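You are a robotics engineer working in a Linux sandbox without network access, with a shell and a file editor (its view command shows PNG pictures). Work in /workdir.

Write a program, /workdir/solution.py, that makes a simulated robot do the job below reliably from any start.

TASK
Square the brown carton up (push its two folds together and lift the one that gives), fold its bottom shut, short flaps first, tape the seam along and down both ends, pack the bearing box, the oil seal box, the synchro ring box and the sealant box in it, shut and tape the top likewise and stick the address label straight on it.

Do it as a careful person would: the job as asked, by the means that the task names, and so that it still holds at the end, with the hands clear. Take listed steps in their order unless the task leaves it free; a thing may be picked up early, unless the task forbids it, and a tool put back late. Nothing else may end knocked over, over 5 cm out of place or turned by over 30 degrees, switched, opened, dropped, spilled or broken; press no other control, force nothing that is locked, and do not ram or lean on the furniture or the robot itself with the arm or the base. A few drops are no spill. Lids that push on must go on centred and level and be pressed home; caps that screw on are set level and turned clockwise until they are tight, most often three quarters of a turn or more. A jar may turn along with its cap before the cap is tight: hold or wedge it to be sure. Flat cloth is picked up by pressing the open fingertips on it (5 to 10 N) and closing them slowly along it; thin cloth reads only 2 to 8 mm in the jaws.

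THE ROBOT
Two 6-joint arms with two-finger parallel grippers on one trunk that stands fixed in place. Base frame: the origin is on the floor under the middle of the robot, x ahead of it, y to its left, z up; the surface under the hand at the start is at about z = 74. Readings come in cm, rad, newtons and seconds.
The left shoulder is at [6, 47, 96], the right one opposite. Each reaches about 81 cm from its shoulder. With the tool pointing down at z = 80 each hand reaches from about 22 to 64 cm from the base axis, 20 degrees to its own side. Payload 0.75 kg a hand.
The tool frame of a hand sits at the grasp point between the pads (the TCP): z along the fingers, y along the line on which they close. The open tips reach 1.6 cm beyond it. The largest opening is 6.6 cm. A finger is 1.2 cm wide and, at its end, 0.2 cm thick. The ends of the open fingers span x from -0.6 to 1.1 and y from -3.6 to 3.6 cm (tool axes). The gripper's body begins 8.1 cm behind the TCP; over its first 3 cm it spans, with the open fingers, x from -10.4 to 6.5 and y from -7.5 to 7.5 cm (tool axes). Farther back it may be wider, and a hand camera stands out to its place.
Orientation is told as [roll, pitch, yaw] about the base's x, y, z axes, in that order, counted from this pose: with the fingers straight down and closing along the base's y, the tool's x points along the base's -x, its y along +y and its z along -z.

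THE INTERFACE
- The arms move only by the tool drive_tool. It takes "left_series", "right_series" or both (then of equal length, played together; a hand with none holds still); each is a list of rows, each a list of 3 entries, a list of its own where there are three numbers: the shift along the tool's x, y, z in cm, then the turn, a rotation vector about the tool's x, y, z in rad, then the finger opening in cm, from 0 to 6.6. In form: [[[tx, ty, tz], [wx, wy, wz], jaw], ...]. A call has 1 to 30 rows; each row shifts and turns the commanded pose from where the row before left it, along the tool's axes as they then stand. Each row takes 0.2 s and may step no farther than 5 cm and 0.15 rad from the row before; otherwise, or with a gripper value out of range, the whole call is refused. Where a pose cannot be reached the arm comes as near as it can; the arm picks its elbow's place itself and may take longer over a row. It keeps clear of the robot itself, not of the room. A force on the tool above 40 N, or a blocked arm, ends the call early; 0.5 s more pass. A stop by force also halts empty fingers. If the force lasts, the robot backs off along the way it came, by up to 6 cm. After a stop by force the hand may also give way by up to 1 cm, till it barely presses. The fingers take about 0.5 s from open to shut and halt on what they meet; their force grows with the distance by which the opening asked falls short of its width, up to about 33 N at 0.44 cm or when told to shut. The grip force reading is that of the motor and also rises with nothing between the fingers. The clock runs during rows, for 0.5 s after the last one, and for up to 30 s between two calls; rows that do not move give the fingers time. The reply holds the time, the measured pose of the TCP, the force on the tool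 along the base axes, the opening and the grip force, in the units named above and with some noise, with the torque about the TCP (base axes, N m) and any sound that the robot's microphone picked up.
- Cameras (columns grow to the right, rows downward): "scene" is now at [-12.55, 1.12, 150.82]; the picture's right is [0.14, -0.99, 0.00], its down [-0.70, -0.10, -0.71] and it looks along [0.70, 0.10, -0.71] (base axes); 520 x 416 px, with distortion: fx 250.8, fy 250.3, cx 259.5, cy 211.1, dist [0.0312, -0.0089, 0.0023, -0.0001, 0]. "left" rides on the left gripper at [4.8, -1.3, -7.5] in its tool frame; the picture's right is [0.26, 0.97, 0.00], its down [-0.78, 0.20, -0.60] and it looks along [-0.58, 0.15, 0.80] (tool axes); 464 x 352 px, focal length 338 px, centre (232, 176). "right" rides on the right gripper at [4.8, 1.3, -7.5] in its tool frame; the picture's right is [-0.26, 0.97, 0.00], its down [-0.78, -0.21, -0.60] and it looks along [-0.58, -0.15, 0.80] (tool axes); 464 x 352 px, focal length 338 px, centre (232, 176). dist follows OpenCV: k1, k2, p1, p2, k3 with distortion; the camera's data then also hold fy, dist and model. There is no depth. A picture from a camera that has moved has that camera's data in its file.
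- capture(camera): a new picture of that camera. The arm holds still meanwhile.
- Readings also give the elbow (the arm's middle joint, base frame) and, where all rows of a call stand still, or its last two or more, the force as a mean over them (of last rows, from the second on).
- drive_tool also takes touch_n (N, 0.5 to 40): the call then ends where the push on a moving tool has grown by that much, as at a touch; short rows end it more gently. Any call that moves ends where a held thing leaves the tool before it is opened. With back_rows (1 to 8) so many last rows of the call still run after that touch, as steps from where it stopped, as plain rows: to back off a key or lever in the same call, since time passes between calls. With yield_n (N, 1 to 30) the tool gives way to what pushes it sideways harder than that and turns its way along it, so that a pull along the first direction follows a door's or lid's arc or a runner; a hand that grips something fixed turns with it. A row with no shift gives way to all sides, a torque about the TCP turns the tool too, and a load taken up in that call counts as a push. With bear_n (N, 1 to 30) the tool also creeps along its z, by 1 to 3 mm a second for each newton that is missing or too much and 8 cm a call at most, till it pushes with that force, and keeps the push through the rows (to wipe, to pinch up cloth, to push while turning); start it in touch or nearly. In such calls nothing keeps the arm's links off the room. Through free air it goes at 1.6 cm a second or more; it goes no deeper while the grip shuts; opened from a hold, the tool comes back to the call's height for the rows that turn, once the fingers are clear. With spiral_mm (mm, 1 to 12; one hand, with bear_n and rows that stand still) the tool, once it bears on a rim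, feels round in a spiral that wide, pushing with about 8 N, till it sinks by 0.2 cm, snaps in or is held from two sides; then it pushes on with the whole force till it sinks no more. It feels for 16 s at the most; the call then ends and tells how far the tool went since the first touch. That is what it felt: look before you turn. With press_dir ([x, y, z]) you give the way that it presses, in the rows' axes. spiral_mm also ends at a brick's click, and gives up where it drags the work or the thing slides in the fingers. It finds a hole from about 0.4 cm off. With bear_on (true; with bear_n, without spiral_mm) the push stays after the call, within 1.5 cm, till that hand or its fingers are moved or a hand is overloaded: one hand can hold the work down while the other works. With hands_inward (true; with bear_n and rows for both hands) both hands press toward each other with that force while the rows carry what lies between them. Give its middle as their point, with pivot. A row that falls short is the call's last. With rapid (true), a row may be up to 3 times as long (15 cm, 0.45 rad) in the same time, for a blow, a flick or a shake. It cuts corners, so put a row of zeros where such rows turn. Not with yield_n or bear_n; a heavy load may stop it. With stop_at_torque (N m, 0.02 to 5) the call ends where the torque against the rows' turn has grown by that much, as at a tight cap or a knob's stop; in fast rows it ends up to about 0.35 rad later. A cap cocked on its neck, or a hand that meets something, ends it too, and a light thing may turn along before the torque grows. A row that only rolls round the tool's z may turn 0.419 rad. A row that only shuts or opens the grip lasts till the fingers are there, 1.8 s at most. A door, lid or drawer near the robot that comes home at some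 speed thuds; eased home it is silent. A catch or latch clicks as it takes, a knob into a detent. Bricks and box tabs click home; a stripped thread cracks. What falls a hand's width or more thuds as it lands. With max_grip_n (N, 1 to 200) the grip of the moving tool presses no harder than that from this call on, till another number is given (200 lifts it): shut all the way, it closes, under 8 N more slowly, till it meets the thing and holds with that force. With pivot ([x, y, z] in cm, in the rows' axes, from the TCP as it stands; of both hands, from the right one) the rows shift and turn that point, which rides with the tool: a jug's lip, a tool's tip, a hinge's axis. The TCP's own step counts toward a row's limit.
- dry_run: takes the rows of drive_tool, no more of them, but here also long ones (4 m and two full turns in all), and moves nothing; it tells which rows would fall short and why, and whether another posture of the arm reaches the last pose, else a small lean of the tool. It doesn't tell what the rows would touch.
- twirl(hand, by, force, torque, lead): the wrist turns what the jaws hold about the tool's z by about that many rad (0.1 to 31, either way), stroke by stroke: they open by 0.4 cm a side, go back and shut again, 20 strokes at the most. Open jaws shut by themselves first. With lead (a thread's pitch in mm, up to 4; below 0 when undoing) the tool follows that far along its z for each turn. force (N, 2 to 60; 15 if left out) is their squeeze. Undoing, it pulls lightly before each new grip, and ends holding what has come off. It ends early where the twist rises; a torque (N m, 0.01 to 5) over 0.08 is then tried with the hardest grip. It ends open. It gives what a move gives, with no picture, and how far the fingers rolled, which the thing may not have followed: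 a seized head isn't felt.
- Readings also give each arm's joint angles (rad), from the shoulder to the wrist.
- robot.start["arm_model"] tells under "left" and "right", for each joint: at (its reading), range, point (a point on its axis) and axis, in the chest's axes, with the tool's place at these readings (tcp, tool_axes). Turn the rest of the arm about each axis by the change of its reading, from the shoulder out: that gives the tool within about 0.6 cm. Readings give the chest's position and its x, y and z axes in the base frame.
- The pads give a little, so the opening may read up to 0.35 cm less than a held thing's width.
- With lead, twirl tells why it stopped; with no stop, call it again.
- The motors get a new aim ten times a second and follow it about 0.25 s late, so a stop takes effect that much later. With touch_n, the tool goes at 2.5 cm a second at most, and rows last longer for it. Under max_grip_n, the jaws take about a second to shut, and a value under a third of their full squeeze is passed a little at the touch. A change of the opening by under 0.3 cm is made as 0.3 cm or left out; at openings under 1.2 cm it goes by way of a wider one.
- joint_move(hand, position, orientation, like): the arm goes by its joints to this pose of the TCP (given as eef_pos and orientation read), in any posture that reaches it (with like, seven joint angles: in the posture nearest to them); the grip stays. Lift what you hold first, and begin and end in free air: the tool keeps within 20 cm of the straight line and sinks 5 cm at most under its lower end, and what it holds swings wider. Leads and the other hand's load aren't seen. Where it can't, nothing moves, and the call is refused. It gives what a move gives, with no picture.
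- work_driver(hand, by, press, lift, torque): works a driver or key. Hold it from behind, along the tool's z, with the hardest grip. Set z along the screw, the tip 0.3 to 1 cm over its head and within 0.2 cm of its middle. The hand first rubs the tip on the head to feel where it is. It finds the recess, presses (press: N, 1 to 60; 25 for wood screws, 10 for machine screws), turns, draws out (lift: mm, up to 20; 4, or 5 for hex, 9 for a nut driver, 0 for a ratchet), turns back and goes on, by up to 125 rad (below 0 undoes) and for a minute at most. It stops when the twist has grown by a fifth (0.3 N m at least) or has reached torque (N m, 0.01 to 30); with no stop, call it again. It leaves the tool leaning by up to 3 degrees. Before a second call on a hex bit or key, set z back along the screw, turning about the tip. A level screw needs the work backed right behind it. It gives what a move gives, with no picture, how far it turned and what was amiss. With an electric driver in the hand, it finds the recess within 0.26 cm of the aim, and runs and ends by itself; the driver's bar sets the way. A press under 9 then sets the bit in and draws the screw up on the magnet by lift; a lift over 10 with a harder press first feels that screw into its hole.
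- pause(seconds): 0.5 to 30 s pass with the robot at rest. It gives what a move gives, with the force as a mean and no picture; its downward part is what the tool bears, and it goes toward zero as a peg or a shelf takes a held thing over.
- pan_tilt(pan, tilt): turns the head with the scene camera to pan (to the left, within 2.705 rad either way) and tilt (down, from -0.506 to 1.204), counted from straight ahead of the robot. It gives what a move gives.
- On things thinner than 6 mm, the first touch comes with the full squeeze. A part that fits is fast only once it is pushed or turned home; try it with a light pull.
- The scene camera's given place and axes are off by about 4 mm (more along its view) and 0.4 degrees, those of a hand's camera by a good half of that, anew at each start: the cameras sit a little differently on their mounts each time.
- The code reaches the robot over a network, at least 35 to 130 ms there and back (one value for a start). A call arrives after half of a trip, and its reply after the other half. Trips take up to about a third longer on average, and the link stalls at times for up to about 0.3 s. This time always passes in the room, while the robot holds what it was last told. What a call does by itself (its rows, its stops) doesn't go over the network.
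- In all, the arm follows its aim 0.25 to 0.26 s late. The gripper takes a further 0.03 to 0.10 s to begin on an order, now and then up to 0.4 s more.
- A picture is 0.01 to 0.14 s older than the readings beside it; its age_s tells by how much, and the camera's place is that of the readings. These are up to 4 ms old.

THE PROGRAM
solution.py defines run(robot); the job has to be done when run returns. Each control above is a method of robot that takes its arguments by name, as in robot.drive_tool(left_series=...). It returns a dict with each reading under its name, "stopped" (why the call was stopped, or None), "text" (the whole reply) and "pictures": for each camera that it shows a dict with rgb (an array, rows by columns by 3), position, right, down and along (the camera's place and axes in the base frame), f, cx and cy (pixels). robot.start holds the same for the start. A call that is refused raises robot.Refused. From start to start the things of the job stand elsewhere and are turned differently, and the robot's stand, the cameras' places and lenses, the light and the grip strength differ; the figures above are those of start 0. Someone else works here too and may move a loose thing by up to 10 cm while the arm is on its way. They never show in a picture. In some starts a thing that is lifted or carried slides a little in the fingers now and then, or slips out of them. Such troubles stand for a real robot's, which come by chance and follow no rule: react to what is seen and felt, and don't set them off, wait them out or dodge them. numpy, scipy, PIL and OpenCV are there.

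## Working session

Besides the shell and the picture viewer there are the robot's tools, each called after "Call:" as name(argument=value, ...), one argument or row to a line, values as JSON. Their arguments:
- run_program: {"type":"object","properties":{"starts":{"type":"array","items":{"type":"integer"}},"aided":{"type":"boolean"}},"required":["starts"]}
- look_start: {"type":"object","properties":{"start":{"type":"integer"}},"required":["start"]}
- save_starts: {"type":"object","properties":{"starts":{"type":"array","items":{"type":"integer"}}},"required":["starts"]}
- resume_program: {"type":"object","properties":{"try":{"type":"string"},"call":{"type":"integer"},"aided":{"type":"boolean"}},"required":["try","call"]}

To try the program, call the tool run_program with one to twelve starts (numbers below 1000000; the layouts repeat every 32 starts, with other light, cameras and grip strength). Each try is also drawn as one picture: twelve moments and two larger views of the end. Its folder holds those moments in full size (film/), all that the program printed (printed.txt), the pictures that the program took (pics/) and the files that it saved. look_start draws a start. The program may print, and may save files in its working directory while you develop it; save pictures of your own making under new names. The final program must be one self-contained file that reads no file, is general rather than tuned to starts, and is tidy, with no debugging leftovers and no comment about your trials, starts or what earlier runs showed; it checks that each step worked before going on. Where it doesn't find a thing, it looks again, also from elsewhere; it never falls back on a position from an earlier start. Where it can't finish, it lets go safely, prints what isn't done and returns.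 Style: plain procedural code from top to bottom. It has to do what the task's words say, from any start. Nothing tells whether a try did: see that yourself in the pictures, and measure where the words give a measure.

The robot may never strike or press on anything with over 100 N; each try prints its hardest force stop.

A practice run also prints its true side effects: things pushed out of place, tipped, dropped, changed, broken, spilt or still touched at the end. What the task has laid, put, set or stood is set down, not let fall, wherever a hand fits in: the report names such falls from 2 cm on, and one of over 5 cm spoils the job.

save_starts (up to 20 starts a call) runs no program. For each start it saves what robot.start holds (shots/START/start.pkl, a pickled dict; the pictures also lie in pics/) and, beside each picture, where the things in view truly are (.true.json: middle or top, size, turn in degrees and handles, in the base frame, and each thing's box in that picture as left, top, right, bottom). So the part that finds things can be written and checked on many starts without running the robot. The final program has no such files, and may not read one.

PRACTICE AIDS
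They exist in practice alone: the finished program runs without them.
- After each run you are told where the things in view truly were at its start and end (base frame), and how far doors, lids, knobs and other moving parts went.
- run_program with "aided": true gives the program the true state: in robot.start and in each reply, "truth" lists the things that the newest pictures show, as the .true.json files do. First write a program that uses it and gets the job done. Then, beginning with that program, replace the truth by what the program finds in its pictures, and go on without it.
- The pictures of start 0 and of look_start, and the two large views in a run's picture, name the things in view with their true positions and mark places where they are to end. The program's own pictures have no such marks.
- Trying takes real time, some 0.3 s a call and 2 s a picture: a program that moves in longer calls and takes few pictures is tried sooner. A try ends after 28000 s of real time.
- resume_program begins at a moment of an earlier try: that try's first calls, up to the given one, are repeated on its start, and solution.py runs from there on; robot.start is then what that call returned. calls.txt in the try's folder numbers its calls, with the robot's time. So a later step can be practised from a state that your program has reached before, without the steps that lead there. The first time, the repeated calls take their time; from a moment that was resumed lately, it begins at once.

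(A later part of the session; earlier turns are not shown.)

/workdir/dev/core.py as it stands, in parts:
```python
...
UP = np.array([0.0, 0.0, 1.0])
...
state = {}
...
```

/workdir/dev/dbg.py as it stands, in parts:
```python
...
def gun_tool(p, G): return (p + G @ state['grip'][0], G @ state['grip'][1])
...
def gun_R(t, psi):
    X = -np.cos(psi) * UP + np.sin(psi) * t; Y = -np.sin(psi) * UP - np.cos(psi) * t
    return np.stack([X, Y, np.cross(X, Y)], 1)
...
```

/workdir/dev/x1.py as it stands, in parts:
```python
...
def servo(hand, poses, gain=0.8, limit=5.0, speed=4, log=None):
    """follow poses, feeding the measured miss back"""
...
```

View /workdir/pics/a.png

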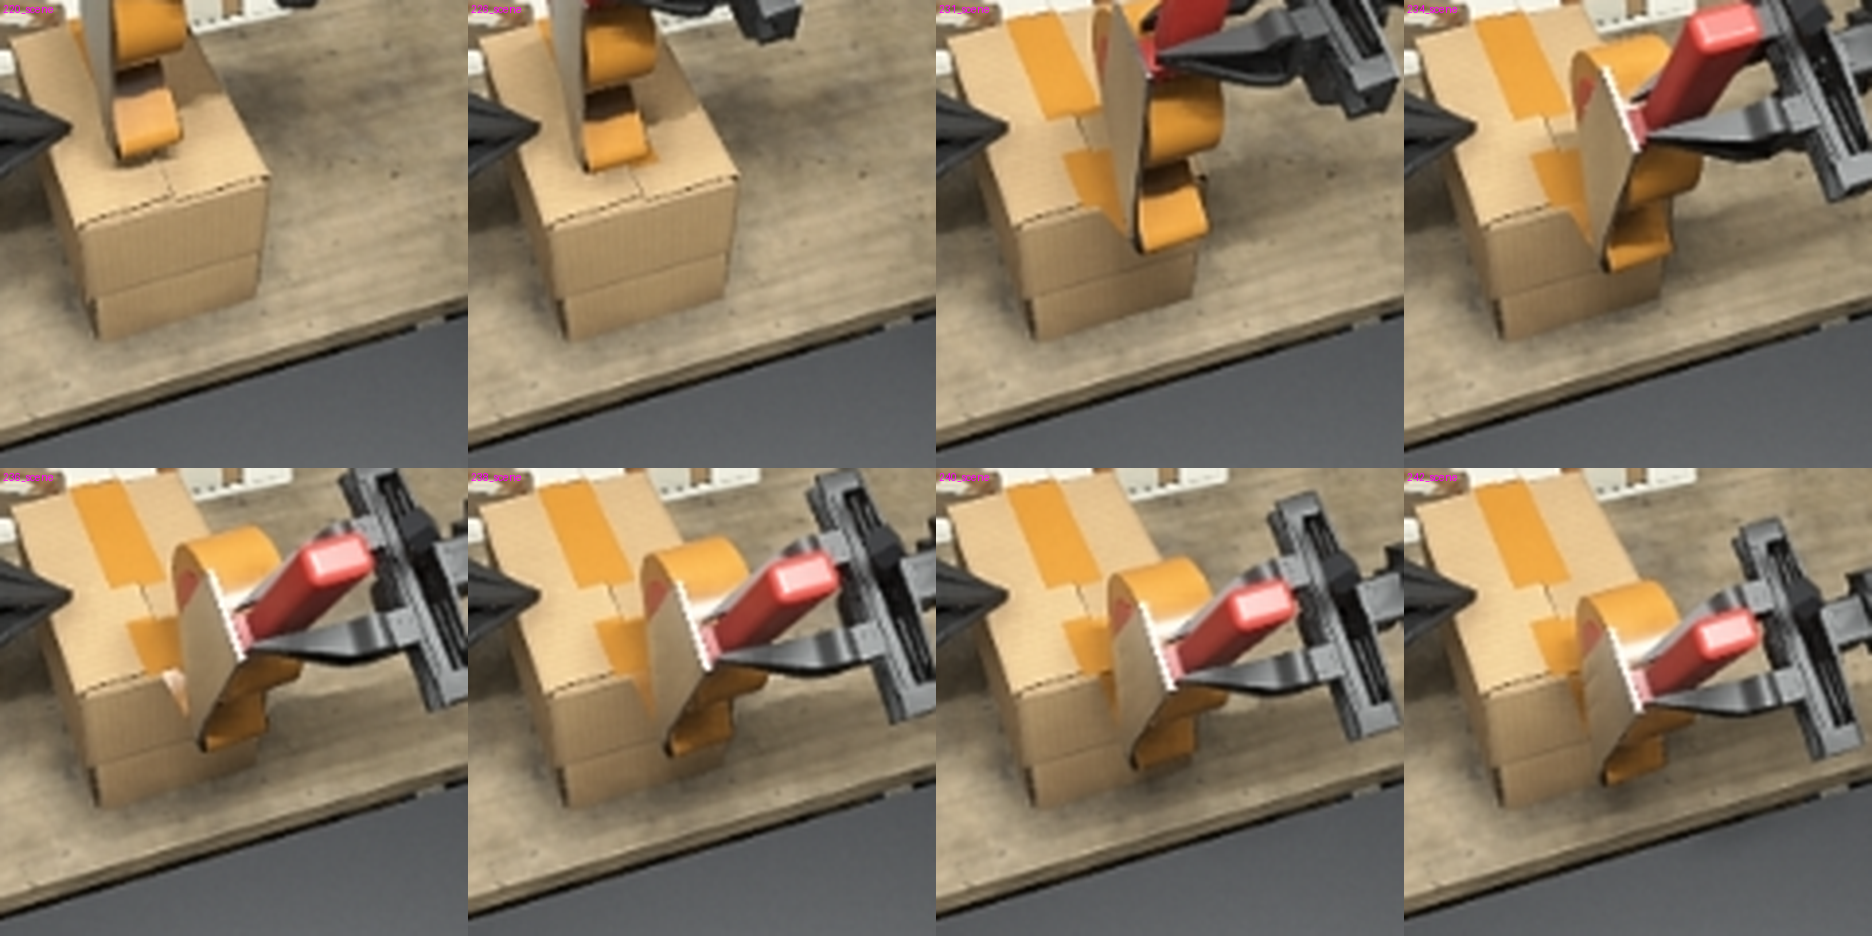

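```bash
cd /workdir; ls; cat dev/core.py
```

```text
dev
pics
runs
shots
solution.py
start0
import numpy as np
import cv2
from scipy.spatial.transform import Rotation as Rot

TABLE = 74.0
UP = np.array([0.0, 0.0, 1.0])
TIP = 1.6
DOWN_POSE = np.diag([-1.0, 1.0, -1.0])
HANDS = ('left', 'right')
SHOULDER = {'left': np.array([6.0, 47.0, 96.0]), 'right': np.array([6.0, -47.0, 96.0])}
UPPER, FORE, HAND, ELBOW_KINK = 30.59, 30.0, 20.0, 0.196

state = {}


def vec(*a):
    return np.array(a, float)


def unit(v):
    return np.asarray(v, float) / np.linalg.norm(v)


def turn(axis, angle):
    return Rot.from_rotvec(unit(axis) * angle).as_matrix()


def rotvec(R):
    return Rot.from_matrix(R).as_rotvec()


def heading(a):
    return vec(np.cos(a), np.sin(a), 0.0)


def wrap(a, period=2 * np.pi):
    return (a + period / 2) % period - period / 2


def frame(z, y):
    z = unit(z)
    y = unit(y - z * (np.asarray(y) @ z))
    return np.stack([np.cross(y, z), y, z], 1)


def joints_for(hand, p, R, flip=False):
    w = np.asarray(p) - HAND * R[:, 2] - SHOULDER[hand]
    d = np.linalg.norm(w)
    c = (d * d - UPPER ** 2 - FORE ** 2) / (2 * UPPER * FORE)
    bend = np.arccos(np.clip(c, -1, 1))
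    a1 = np.arctan2(w[1], w[0])
    lean = np.arctan2(np.hypot(w[0], w[1]), w[2]) - np.arctan2(FORE * np.sin(bend), UPPER + FORE * np.cos(bend))
    F = turn(UP, a1) @ turn([0, 1, 0], lean + bend)
    M = F.T @ R
    q6 = np.arccos(np.clip(M[2, 2], -1, 1))
    q5, q7 = np.arctan2(M[1, 2], M[0, 2]), np.arctan2(M[2, 1], -M[2, 0])
    if flip:
        q5, q6, q7 = wrap(q5 + np.pi), -q6, wrap(q7 + np.pi)
    return vec(a1, lean - ELBOW_KINK, bend + ELBOW_KINK, q5, q6, q7, d)


def slack(hand, p, R, flip=False):
    q = joints_for(hand, p, R, flip)
    return min((59.6 - q[6]) / 10, 1.2 - q[1], 3.0 - abs(q[3]), 2.15 - q[4], q[4] + 1.8, 3.0 - abs(q[5]))


def note(reply):
    state['reply'] = reply
    return reply


def measured(hand):
    r = state['reply']
    return np.array(r[hand + '_eef_pos'], float), Rot.from_euler('xyz', r[hand + '_orientation']).as_matrix() @ DOWN_POSE


def force(hand):
    r = state['reply']
    return np.array(r.get(hand + '_mean force', r[hand + '_contact_force']), float)


def gap(hand):
    return state['reply'][hand + '_finger_gap']


def begin(robot):
    state['robot'] = robot
    note(robot.start)
    state['aim'] = {h: measured(h) for h in HANDS}
    state['jaw'] = {h: gap(h) for h in HANDS}


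def drive(poses, **options):
    count = max(len(v) for v in poses.values())
    reply = None
    for first in range(0, count, 30):
        series = {}
        for h, path in poses.items():
            p, R = state['aim'][h]
            rows = []
            for i in range(first, min(count, first + 30)):
                p1, R1, jaw = path[min(i, len(path) - 1)]
                jaw = state['jaw'][h] if jaw is None else float(np.clip(jaw, 0, 6.6))
                rows.append([(R.T @ (p1 - p)).tolist(), rotvec(R.T @ R1).tolist(), jaw])
                p, R, state['jaw'][h] = p1, R1, jaw
            series[h + '_series'] = rows
            state['aim'][h] = (p, R)
        reply = note(state['robot'].drive_tool(**series, **options))
        if 'out of reach' in reply['text']:
            print('OUT OF REACH', [l for l in reply['text'].split('\n') if 'out of reach' in l])
        if reply['stopped']:
            state['aim'] = {h: measured(h) for h in HANDS}
            break
    return reply['stopped']


def line(a, b, n):
    w = rotvec(a[1].T @ b[1])
    return [(a[0] + (b[0] - a[0]) * k / n, a[1] @ Rot.from_rotvec(w * k / n).as_matrix(), b[2]) for k in range(1, n + 1)]


def move(speed=15.0, spin=0.65, **args):
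    goals = {h: args.pop(h) for h in HANDS if h in args}
    goals = {h: [g] if isinstance(g, tuple) else g for h, g in goals.items()}
    last = {h: state['aim'][h] for h in goals}
    poses = {h: [] for h in goals}
    for i in range(max(len(g) for g in goals.values())):
        to = {}
        for h, g in goals.items():
            g = g[min(i, len(g) - 1)]
            to[h] = (last[h][0] if g[0] is None else np.asarray(g[0], float),
                     last[h][1] if len(g) < 2 or g[1] is None else g[1], g[2] if len(g) > 2 else None)
        n = max(max(np.linalg.norm(to[h][0] - last[h][0]) / (0.2 * speed),
                    np.linalg.norm(rotvec(last[h][1].T @ to[h][1])) / (0.2 * spin)) for h in goals)
        for h in goals:
            poses[h] += line(last[h], to[h], max(1, int(np.ceil(n - 1e-6))))
        last = to
    return drive(poses, **args)


def jaws(hand, opening, rows=3, **options):
    return drive({hand: [state['aim'][hand] + (opening,)] * rows}, **options)


def tip_pose(point, R):
    return np.asarray(point, float) - TIP * R[:, 2], R


def tip(hand):
    p, R = measured(hand)
    return p + TIP * R[:, 2]


def look(camera):
    reply = state['robot'].capture(camera=camera)
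    state['seen'] = reply
    return reply['pictures'][camera]

def pose_for(hand, q):
    lean = q[1] + ELBOW_KINK
    S = turn(UP, q[0])
    F = S @ turn([0, 1, 0], q[1] + q[2])
    R = F @ turn(UP, q[3]) @ turn([0, 1, 0], q[4]) @ turn(UP, q[5])
    return SHOULDER[hand] + UPPER * S @ vec(np.sin(lean), 0, np.cos(lean)) + FORE * F[:, 2] + HAND * R[:, 2], R


def joints(hand):
    q = np.array(state['reply'][hand + '_joint angles'])
    sign = -1 if hand == 'left' else 1
    return vec(sign * q[0], q[1], q[3], sign * q[4], q[5], sign * q[6])


def swing(hand, p, R, flip=False):
    q = joints_for(hand, p, R, flip)
    sign = -1 if hand == 'left' else 1
    note(state['robot'].joint_move(hand=hand, position=np.asarray(p, float).tolist(),
                                   orientation=Rot.from_matrix(R @ DOWN_POSE).as_euler('xyz').tolist(),
                                   like=[sign * q[0], q[1], 0.0, q[2], sign * q[3], q[4], sign * q[5]]))
    state['aim'][hand] = (np.asarray(p, float), R)
    return state['reply']['stopped']
```

```bash
cd /workdir; cat dev/dbg.py dev/x1.py dev/mk.sh dev/mont.py dev/cam.py
```

```text
np.set_printoptions(precision=2, suppress=True, linewidth=190)
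import pickle, copy, glob, os
DBG = {'n': 0, 'log': {}, 'calls': []}
class Proxy:
    def __init__(s, r): s.r = r; s.start = r.start; s.Refused = r.Refused
    def __getattr__(s, name):
        f = getattr(s.r, name)
        def g(**k):
            if name == 'capture': mark()
            out = f(**k); DBG['n'] += 1
            if name == 'capture': mark()
            DBG['calls'].append((DBG['n'], name, copy.deepcopy(state.get('aim')), {a: b for a, b in k.items() if 'series' not in a}, {a: b for a, b in out.items() if a != 'pictures'}))
            return out
        return g
def snap(force=False):
    pass
def mark(tag=''):
    DBG['log'][DBG['n']] = copy.deepcopy({k: v for k, v in state.items() if k not in ('robot', 'seen')})
    if tag: print('MARK', tag, 'call', DBG['n'])
def rep(tag, *hands):
    r = state['reply']; mark()
    for h in hands or HANDS:
        p, R = measured(h); a, Ra = state['aim'][h]
        print('#%d %s %s tip' % (DBG['n'], tag, h[0]), tip(h).round(1), 'err', (p - a).round(1), np.degrees(rotvec(R @ Ra.T)).round(0), 'F', force(h).round(0), 'gap', gap(h), 'q', np.array(r[h + '_joint angles'])[[3,4,5,6]].round(1), (r['stopped'] or '')[:100])
def truth(cam='scene'):
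    look(cam)
    return {t['name'].replace('brown carton ', ''): t for t in state['seen'].get('truth', [])}
def show(tag='', cam='scene'):
    T = truth(cam); mark()
    print('#%d' % DBG['n'], tag, 'TRUTH', ' '.join('%s=%.0f' % (k.replace(' bottom flap','B').replace(' top flap','T').replace(' wall','W'), t['now']) for k, t in sorted(T.items()) if 'now' in t and (abs(t['now']) > 0.5)), [(T[k].get('top', T[k].get('centre')), T[k].get('yaw'), T[k].get('tilt')) for k in ('inside', 'brown carton', 'red tape gun') if k in T])
    return T
def tilted(hand, az, tilt, roll=0.0):
    z = -UP * np.cos(tilt) + heading(az) * np.sin(tilt)
    return frame(z, heading(az + np.pi / 2)) @ turn(UP, roll)
def dev_begin(robot, frm=None, call=None, real=None):
    begin(Proxy(robot))
    if frm is not None:
        d = glob.glob('/workdir/runs/%03d_*' % frm)[0]
        log = pickle.load(open(d + '/log.pkl', 'rb'))['log']
        state.update(log[call]); DBG["n"] = real or call
        DBG['log'] = {k: v for k, v in log.items() if k <= call}
        if 'left_eef_pos' in robot.start: note(robot.start)
def dev_end():
    mark(); pickle.dump(DBG, open('log.pkl', 'wb'))
def run(robot):
    dev_begin(robot, *FROM)
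    try: main(state["robot"])
    finally: dev_end()
FROM = ()
def settle(hand, p, R, rounds=2, tol=0.25):
    for _ in range(rounds):
        m, Rm = measured(hand)
        if np.linalg.norm(m - p) < tol: break
        a, Ra = state['aim'][hand]
        move(**{hand: (a + (p - m), Ra)}, speed=5)
def touch(hand, d, dist, n=5):
    a, Ra = state['aim'][hand]
    s = move(**{hand: (a + unit(d) * dist, Ra)}, speed=2.5, touch_n=n)
    return s
def nudge(hand, d, speed=4, **k):
    a, Ra = state['aim'][hand]
    return move(**{hand: (a + np.asarray(d, float), Ra)}, speed=speed, **k)
def flat_carton(T):
    t = T['inside']; a = np.radians(t['yaw']); u = heading(a); v = heading(a + np.pi / 2)
    c = vec(t['top'][0], t['top'][1], 74) + 4.5 * v
    return a, u, v, c - 11 * u
def true_carton(T):
    """origin A (fold, mid wall, inner face), axes u (A->B), v (toward top), n (front->back), wall angle"""
    th = None
    for k in ('left wall', 'right wall'):
        if k in T: th = np.radians(T[k]['now'])
    if 'back wall' in T: th = np.radians(180 - T['back wall']['now'])
    if th is None: th = np.pi / 2
    X, Y, Z = np.eye(3); e = vec(np.cos(th), 0, np.sin(th)); ne = vec(-np.sin(th), 0, np.cos(th))
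    mid = {'front': (11 * X - .175 * Z, -X, 5.05), 'right': (22 * X + 7.5 * e - .175 * ne, -e, 4.68), 'back': (11 * X + 15 * e + .175 * Z, X, 5.05), 'left': (7.5 * e + .175 * ne, e, 4.68)}
    m, w = [], []
    for n, (c, ax, d) in mid.items():
        for end, sg in (('bottom', -1), ('top', 1)):
            t = T.get('%s %s flap' % (n, end))
            if t: m += [c + sg * d * Y, c + sg * d * Y - sg * 6 * ax]; w += [vec(*t['pivot']), vec(*t['pivot']) + 6 * vec(*t['axis'])]
        t = T.get(n + ' wall')
        if t: m += [c, c - 6 * Y]; w += [vec(*t['centre']), vec(*t['centre']) + 6 * vec(*t['axis'])]
    m, w = np.array(m), np.array(w)
    R = Rot.align_vectors(w - w.mean(0), m - m.mean(0))[0].as_matrix()
    o = w.mean(0) - R @ m.mean(0)
    res = np.abs(m @ R.T + o - w).max()
    if res > 0.4: print('carton fit', res)
    return o, R, th
def flat_carton(T):
    o, R, th = true_carton(T)
    a = np.arctan2(R[1, 0], R[0, 0])
    return a, heading(a), heading(a + np.pi / 2), vec(o[0], o[1], 74)
def true_gun(T):
    t = T['red tape gun']; G = turn(UP, np.radians(t['yaw']))
    return vec(*t['centre']) + G @ vec(14.15, -5.05, 0), G
def gun_tool(p, G): return (p + G @ state['grip'][0], G @ state['grip'][1])
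def gun_in_hand(T):
    t = T['red tape gun']; p, R = measured('right')
    return (R.T @ (vec(*t['centre']) - p)).round(1), (R.T @ (vec(*t['handles'][0]) - p)).round(1), t['tilt']
def gun_R(t, psi):
    X = -np.cos(psi) * UP + np.sin(psi) * t; Y = -np.sin(psi) * UP - np.cos(psi) * t
    return np.stack([X, Y, np.cross(X, Y)], 1)
def roller():
    p, R = measured('right'); G = R @ state['grip'][1].T
    return p - G @ state['grip'][0]
def take_gun(T):
    p, G = true_gun(T); g = gun_tool(p, G)
    move(right=[(g[0] + 14 * UP, g[1], 5.0), (g[0] + 5 * UP, g[1])]); settle('right', g[0] + 5 * UP, g[1])
    nudge('right', -5.2 * UP); rep('at handle', 'right'); look('right')
    jaws('right', 0, 5); rep('grip', 'right')
    return p, G
def true_grip(T):
    c, h, _ = gun_in_hand(T); Y = vec(0, 1, 0)
    X = unit((c - h) * vec(1, 0, 1)); G = np.stack([X, Y, np.cross(X, Y)], 1)
    o = c + G @ vec(14.15, -5.05, 0)
    state['grip'] = (G.T @ -o, G.T); print('grip', state['grip'][0], 'tau', np.degrees(np.arcsin(X[2])).round())
def true_roller(T):
    t = T['red tape gun']; p, R = measured('right'); Gm = R @ state['grip'][1].T
    d = vec(*t['centre']) - vec(*t['handles'][0])
    G = Rot.align_vectors([d, Gm[:, 1]], [vec(9.3, 1.75, 0), vec(0, 1, 0)], weights=[1, 10])[0].as_matrix()
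    return (vec(*t['centre']) + G @ vec(14.15, -5.05, 0)).round(1)
def clamp_pose(hand, c, u, d, cone, half):
    s = 1 if hand == 'left' else -1
    z = s * u * np.cos(cone) - d * np.sin(cone)
    x = -unit(d - z * (d @ z))
    return tip_pose(c - s * half * u, np.stack([x, np.cross(z, x), z], 1))
def true_box(T):
    o, R, th = true_carton(T)
    c = o + R @ vec(11 + 7.5 * np.cos(th), 0, 7.5 * np.sin(th))
    print('box c', c.round(1), 'u', R[:, 0].round(2), 'v', R[:, 1].round(2), 'th', np.degrees(th).round())
    return c, R, th
def brief(tag=''):
    T = truth(); mark(); o, R, th = true_carton(T); c = o + R @ vec(11 + 7.5 * np.cos(th), 0, 7.5 * np.sin(th))
    print('#%d' % DBG['n'], tag, 'c', c.round(1), 'yaw %.0f' % np.degrees(np.arctan2(R[1, 0], R[0, 0])), 'v', R[:, 1].round(2), 'th %.0f' % np.degrees(th), ' '.join('%s=%.0f' % (k.replace(' bottom flap','B').replace(' top flap','T'), t['now']) for k, t in sorted(T.items()) if 'flap' in k and abs(t['now']) > 1.5), [k for k in T if 'tape' in k and 'gun' not in k] or '')
    return T, c, R
def flapP(c, f):
    n=np.cross(UP,f); az=np.arctan2(f[1],f[0]); top=c+5.05*UP
    RR=tilted('right',az+np.pi/2,1.1); RL=tilted('left',az-np.pi/2,1.1)
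    def P(s,al,pre,x,lead=2.2,r=7.5):
        Rr=RL if s>0 else RR
        al=np.radians(al); e=top+x*f+s*n*(7.5-r*np.sin(al)+.35*np.cos(al))+UP*(r*np.cos(al)+.35*np.sin(al)-pre)
        return tip_pose(e+lead*(Rr[:,2]-.3*Rr[:,0])-.6*Rr[:,0],Rr)
    return P
def nominal_grip(tau=19):
    X=vec(-np.cos(np.radians(tau)),0,np.sin(np.radians(tau))); Y=vec(0,1,0); G=np.stack([X,Y,np.cross(X,Y)],1)
    state['grip']=(vec(-18.7,3.25,-0.65),G.T)
def gun_st(tag, top):
    rep(tag,'right'); T,c,R=brief(); r=state['reply']
    print('   roller',roller()-top, true_roller(T)-top if 'red tape gun' in T else '', gun_in_hand(T) if 'red tape gun' in T else '', r['right_moment'], [l for l in r['text'].split('\n') if 'sound' in l], [k for k in T if 'tape' in k and 'gun' not in k])
def servo(hand, poses, gain=0.8, limit=5.0, speed=4, log=None):
    """follow poses, feeding the measured miss back"""
    off = state.setdefault('off', {}).setdefault(hand, [np.zeros(3), np.zeros(3)])
    for p, R in poses:
        s = move(**{hand: (p + off[0], Rot.from_rotvec(off[1]).as_matrix() @ R)}, speed=speed, spin=0.4)
        m, Rm = measured(hand)
        off[0] = np.clip(off[0] + gain * (p - m), -limit, limit); off[1] = np.clip(off[1] + gain * rotvec(R @ Rm.T), -.15, .15)
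        if log: log(p - m, off)
        if s: return s
def tape_st(tag):
    c,f=state['box']; top=c+5.4*UP; n=np.cross(UP,f)
    T=truth(); r=state['reply']; B=np.stack([f,n,UP]); o,R,th=true_carton(T); cc=o+R@vec(11,0,7.5)
    print('#%d'%DBG['n'],tag,'nom',(B@(roller()-top)).round(1),'true',(B@(true_roller(T)-top)).round(1) if 'red tape gun' in T else '','off',state['off']['right'][0].round(1),'F',force('right').round(),'gap',gap('right'),'box',(cc-c).round(1),[round(T[k]['now']) for k in ('front bottom flap','back bottom flap') if k in T],[l for l in r['text'].split('\n') if 'sound' in l] or '',(r['stopped'] or '')[:40]); mark()
    return T
#!/bin/bash
# mk.sh parts... < body   -> solution.py
cd /workdir; { for f in "$@"; do cat dev/$f.py; done; cat; } > solution.py; python3 -m py_compile solution.py && rm -rf __pycache__
import sys,glob
from PIL import Image,ImageDraw
# usage: mont.py cols scale files...   (hand pictures are turned upright with env ROT=1)
import os
cols=int(sys.argv[1]); sc=float(sys.argv[2]); fs=sys.argv[3:]
ims=[]
crop=os.environ.get('CROP')
for f in fs:
    im=Image.open(f).convert('RGB')
    if os.environ.get('ROT') and ('left' in f or 'right' in f): im=im.rotate(180)
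    if crop and ('scene' in f or 'film' in f): im=im.crop(tuple(map(int,crop.split(','))))
    s=sc*(float(os.environ.get('SS',1)) if ('scene' in f or 'film' in f) else 1)
    im=im.resize((int(im.width*s),int(im.height*s)),Image.LANCZOS)
    ImageDraw.Draw(im).text((3,3),os.path.basename(f)[:-4],fill=(255,0,255))
    ims.append(im)
w=max(i.width for i in ims);h=max(i.height for i in ims)
rows=(len(ims)+cols-1)//cols
W=Image.new('RGB',(w*min(cols,len(ims)),h*rows))
for k,im in enumerate(ims): W.paste(im,((k%cols)*w,(k//cols)*h))
W.save(os.environ.get('OUT','/workdir/pics/a.png')); print(W.size)


def project(pic, points):
    d = np.asarray(points, float) - pic['position']
    z = np.maximum(d @ pic['along'], 1e-3)
    x, y = d @ pic['right'] / z, d @ pic['down'] / z
    if 'dist' in pic:
        k1, k2, p1, p2, k3 = pic['dist']
        r2 = np.minimum(x * x + y * y, 3.0)
        s = 1 + r2 * (k1 + r2 * (k2 + r2 * k3))
        x, y = x * s + 2 * p1 * x * y + p2 * (r2 + 2 * x * x), y * s + p1 * (r2 + 2 * y * y) + 2 * p2 * x * y
    return np.stack([pic['cx'] + pic['f'] * x, pic['cy'] + pic.get('fy', pic['f']) * y], -1)


def plan_view(pic, z, box, step):
    xs, ys = np.arange(box[0], box[1], step), np.arange(box[2], box[3], step)
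    grid = np.stack(np.broadcast_arrays(xs[:, None], ys[None, :], z), -1)
    uv = project(pic, grid).astype(np.float32)
    return cv2.remap(pic['rgb'], uv[..., 0], uv[..., 1], cv2.INTER_LINEAR), grid
```

```bash
cd /workdir; sed -n '/^FROM/,$p' solution.py | tail -60; cat runs/051_start15/printed.txt | tail -40
```

```text
    state['grip'] = (G.T @ -o, G.T); print('grip', state['grip'][0], 'tau', np.degrees(np.arcsin(X[2])).round())
def true_roller(T):
    t = T['red tape gun']; p, R = measured('right'); Gm = R @ state['grip'][1].T
    d = vec(*t['centre']) - vec(*t['handles'][0])
    G = Rot.align_vectors([d, Gm[:, 1]], [vec(9.3, 1.75, 0), vec(0, 1, 0)], weights=[1, 10])[0].as_matrix()
    return (vec(*t['centre']) + G @ vec(14.15, -5.05, 0)).round(1)
def clamp_pose(hand, c, u, d, cone, half):
    s = 1 if hand == 'left' else -1
    z = s * u * np.cos(cone) - d * np.sin(cone)
    x = -unit(d - z * (d @ z))
    return tip_pose(c - s * half * u, np.stack([x, np.cross(z, x), z], 1))
def true_box(T):
    o, R, th = true_carton(T)
    c = o + R @ vec(11 + 7.5 * np.cos(th), 0, 7.5 * np.sin(th))
    print('box c', c.round(1), 'u', R[:, 0].round(2), 'v', R[:, 1].round(2), 'th', np.degrees(th).round())
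    return c, R, th
def brief(tag=''):
    T = truth(); mark(); o, R, th = true_carton(T); c = o + R @ vec(11 + 7.5 * np.cos(th), 0, 7.5 * np.sin(th))
    print('#%d' % DBG['n'], tag, 'c', c.round(1), 'yaw %.0f' % np.degrees(np.arctan2(R[1, 0], R[0, 0])), 'v', R[:, 1].round(2), 'th %.0f' % np.degrees(th), ' '.join('%s=%.0f' % (k.replace(' bottom flap','B').replace(' top flap','T'), t['now']) for k, t in sorted(T.items()) if 'flap' in k and abs(t['now']) > 1.5), [k for k in T if 'tape' in k and 'gun' not in k] or '')
    return T, c, R
def flapP(c, f):
    n=np.cross(UP,f); az=np.arctan2(f[1],f[0]); top=c+5.05*UP
    RR=tilted('right',az+np.pi/2,1.1); RL=tilted('left',az-np.pi/2,1.1)
    def P(s,al,pre,x,lead=2.2,r=7.5):
        Rr=RL if s>0 else RR
        al=np.radians(al); e=top+x*f+s*n*(7.5-r*np.sin(al)+.35*np.cos(al))+UP*(r*np.cos(al)+.35*np.sin(al)-pre)
        return tip_pose(e+lead*(Rr[:,2]-.3*Rr[:,0])-.6*Rr[:,0],Rr)
    return P
def nominal_grip(tau=19):
    X=vec(-np.cos(np.radians(tau)),0,np.sin(np.radians(tau))); Y=vec(0,1,0); G=np.stack([X,Y,np.cross(X,Y)],1)
    state['grip']=(vec(-18.7,3.25,-0.65),G.T)
def gun_st(tag, top):
    rep(tag,'right'); T,c,R=brief(); r=state['reply']
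    print('   roller',roller()-top, true_roller(T)-top if 'red tape gun' in T else '', gun_in_hand(T) if 'red tape gun' in T else '', r['right_moment'], [l for l in r['text'].split('\n') if 'sound' in l], [k for k in T if 'tape' in k and 'gun' not in k])
def servo(hand, poses, gain=0.8, limit=5.0, speed=4, log=None):
    """follow poses, feeding the measured miss back"""
    off = state.setdefault('off', {}).setdefault(hand, [np.zeros(3), np.zeros(3)])
    for p, R in poses:
        s = move(**{hand: (p + off[0], Rot.from_rotvec(off[1]).as_matrix() @ R)}, speed=speed, spin=0.4)
        m, Rm = measured(hand)
        off[0] = np.clip(off[0] + gain * (p - m), -limit, limit); off[1] = np.clip(off[1] + gain * rotvec(R @ Rm.T), -.15, .15)
        if log: log(p - m, off)
        if s: return s
def tape_st(tag):
    c,f=state['box']; top=c+5.4*UP; n=np.cross(UP,f)
    T=truth(); r=state['reply']; B=np.stack([f,n,UP]); o,R,th=true_carton(T); cc=o+R@vec(11,0,7.5)
    print('#%d'%DBG['n'],tag,'nom',(B@(roller()-top)).round(1),'true',(B@(true_roller(T)-top)).round(1) if 'red tape gun' in T else '','off',state['off']['right'][0].round(1),'F',force('right').round(),'gap',gap('right'),'box',(cc-c).round(1),[round(T[k]['now']) for k in ('front bottom flap','back bottom flap') if k in T],[l for l in r['text'].split('\n') if 'sound' in l] or '',(r['stopped'] or '')[:40]); mark()
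    return T
FROM=(48,175)
def main(robot):
    c,f=state['box']; t=-f; top=c+5.4*UP; n=np.cross(UP,f)
    S=lambda s,z,psi=-10,y=0: gun_tool(top+s*f+z*UP+y*n,gun_R(t,np.radians(psi))); st=tape_st
    servo('right',[S(1,3,-15),S(-3,3.5),S(-7,3.5)]); st('air')
    servo('right',[S(-7,2),S(-7,1),S(-7,.5),S(-7.5,.4),S(-8,.4)]); st('land')
    servo('right',[S(-9,2.5),S(-13,2.5),S(-17,2.5),S(-17,2.5,-10,-3)]); st('beyond')
    servo('right',[S(-17,1,-15,-3),S(-17,0,-20,-3)]); st('z0')
    servo('right',[S(-17,-1.5,-25,-3)]); st('z-1.5')
    servo('right',[S(-17,-3,-25,-3)]); st('z-3')
    servo('right',[S(-17,-5,-25,-3)]); st('z-5')
    servo('right',[S(-17,-7,-25,-3)]); st('z-7')
#179 air nom [-7.3  0.   3.6] true [-6.8  1.   3.3] off [-0.4 -0.1  1.7] F [10.  4. -4.] gap 2.16 box [ 0.3 -0.   0. ] [90, 90]  
#185 land nom [-7.1  0.4  1.3] true [-6.5  1.   1.1] off [-0.5 -0.1 -1.3] F [ 6.  2. 14.] gap 2.16 box [ 0.3 -0.1  0. ] [90, 90]  
#190 beyond nom [-16.9  -2.9   2.6] true [-16.6  -2.2   2.4] off [-0.3 -0.3  1. ] F [ 6.  6. -4.] gap 2.16 box [ 0.3 -0.1  0. ] [90, 90]  
#193 z0 nom [-17.   -2.9   0. ] true [-16.6  -2.3  -0.2] off [-0.2 -0.1  0.9] F [ 7.  4. -4.] gap 2.16 box [ 0.3 -0.1  0. ] [90, 90]  
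#195 z-1.5 nom [-17.2  -3.   -1.4] true [-16.6  -2.4  -1.5] off [-0.1 -0.1  0.9] F [ 8.  4. -3.] gap 2.16 box [ 0.3 -0.1  0. ] [90, 90]  
#197 z-3 nom [-17.   -3.   -2.6] true [-16.3  -2.4  -2.7] off [ 0.  -0.   0.6] F [ 0. -0.  1.] gap 2.16 box [ 0.3 -0.1  0. ] [90, 90]  
#199 z-5 nom [-16.8  -2.9  -4.8] true [-16.   -2.3  -4.9] off [-0.  -0.1  0.4] F [ 1. -0.  1.] gap 2.16 box [ 0.3 -0.1  0. ] [90, 90]  
#201 z-7 nom [-17.1  -3.   -7. ] true [-16.1  -2.4  -7. ] off [ 0.2 -0.   0.4] F [ 1. -0.  2.] gap 2.16 box [ 0.3 -0.1  0. ] [90, 90]  
```

```bash
cd /workdir
tail -12 runs/051_start15/calls.txt; ls runs/051_start15 runs/051_start15/pics | head -60
dev/mk.sh core dbg x1 <<'EOF'
FROM=(51,201)
def main(robot):
    c,f=state['box']; t=-f; top=c+5.4*UP; n=np.cross(UP,f)
    S=lambda s,z,psi=-10,y=0: gun_tool(top+s*f+z*UP+y*n,gun_R(t,np.radians(psi))); st=tape_st
    servo('right',[S(-17,-5,-35,-1),S(-17,-4,-45,-1),S(-17,-3,-55,-1)]); st('lean')
    servo('right',[S(-15,-3,-55,-1),S(-14,-3,-55,-1)]); st('near')
    servo('right',[S(-13,-3,-55,-1)]); st('touch')
    servo('right',[S(-12.5,-3,-55,-1)]); st('touch')
    servo('right',[S(-12.5,-4,-55,-1),S(-12.5,-5,-55,-1)]); st('roll')
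    servo('right',[S(-12.5,-6,-55,-1)]); st('roll')
    servo('right',[S(-15,-6,-55,-1),S(-17,-6,-55,-1)]); st('off')
    servo('right',[S(-17,-6,-55,-5),S(-17,-6,-55,-8)]); st('side')
EOF
```

```text
190 215.0 s capture
191 216.2 s drive_tool
192 217.5 s drive_tool
193 217.6 s capture
194 218.8 s drive_tool
195 218.9 s capture
196 219.9 s drive_tool
197 220.0 s capture
198 221.2 s drive_tool
199 221.3 s capture
200 222.5 s drive_tool
201 222.6 s capture
runs/051_start15:
calls.txt
film
film.png
log.pkl
pics
printed.txt
solution.py

runs/051_start15/pics:
216_scene.json
216_scene.png
220_scene.json
220_scene.png
226_scene.json
226_scene.png
231_scene.json
231_scene.png
234_scene.json
234_scene.png
236_scene.json
236_scene.png
238_scene.json
238_scene.png
240_scene.json
240_scene.png
242_scene.json
242_scene.png
```

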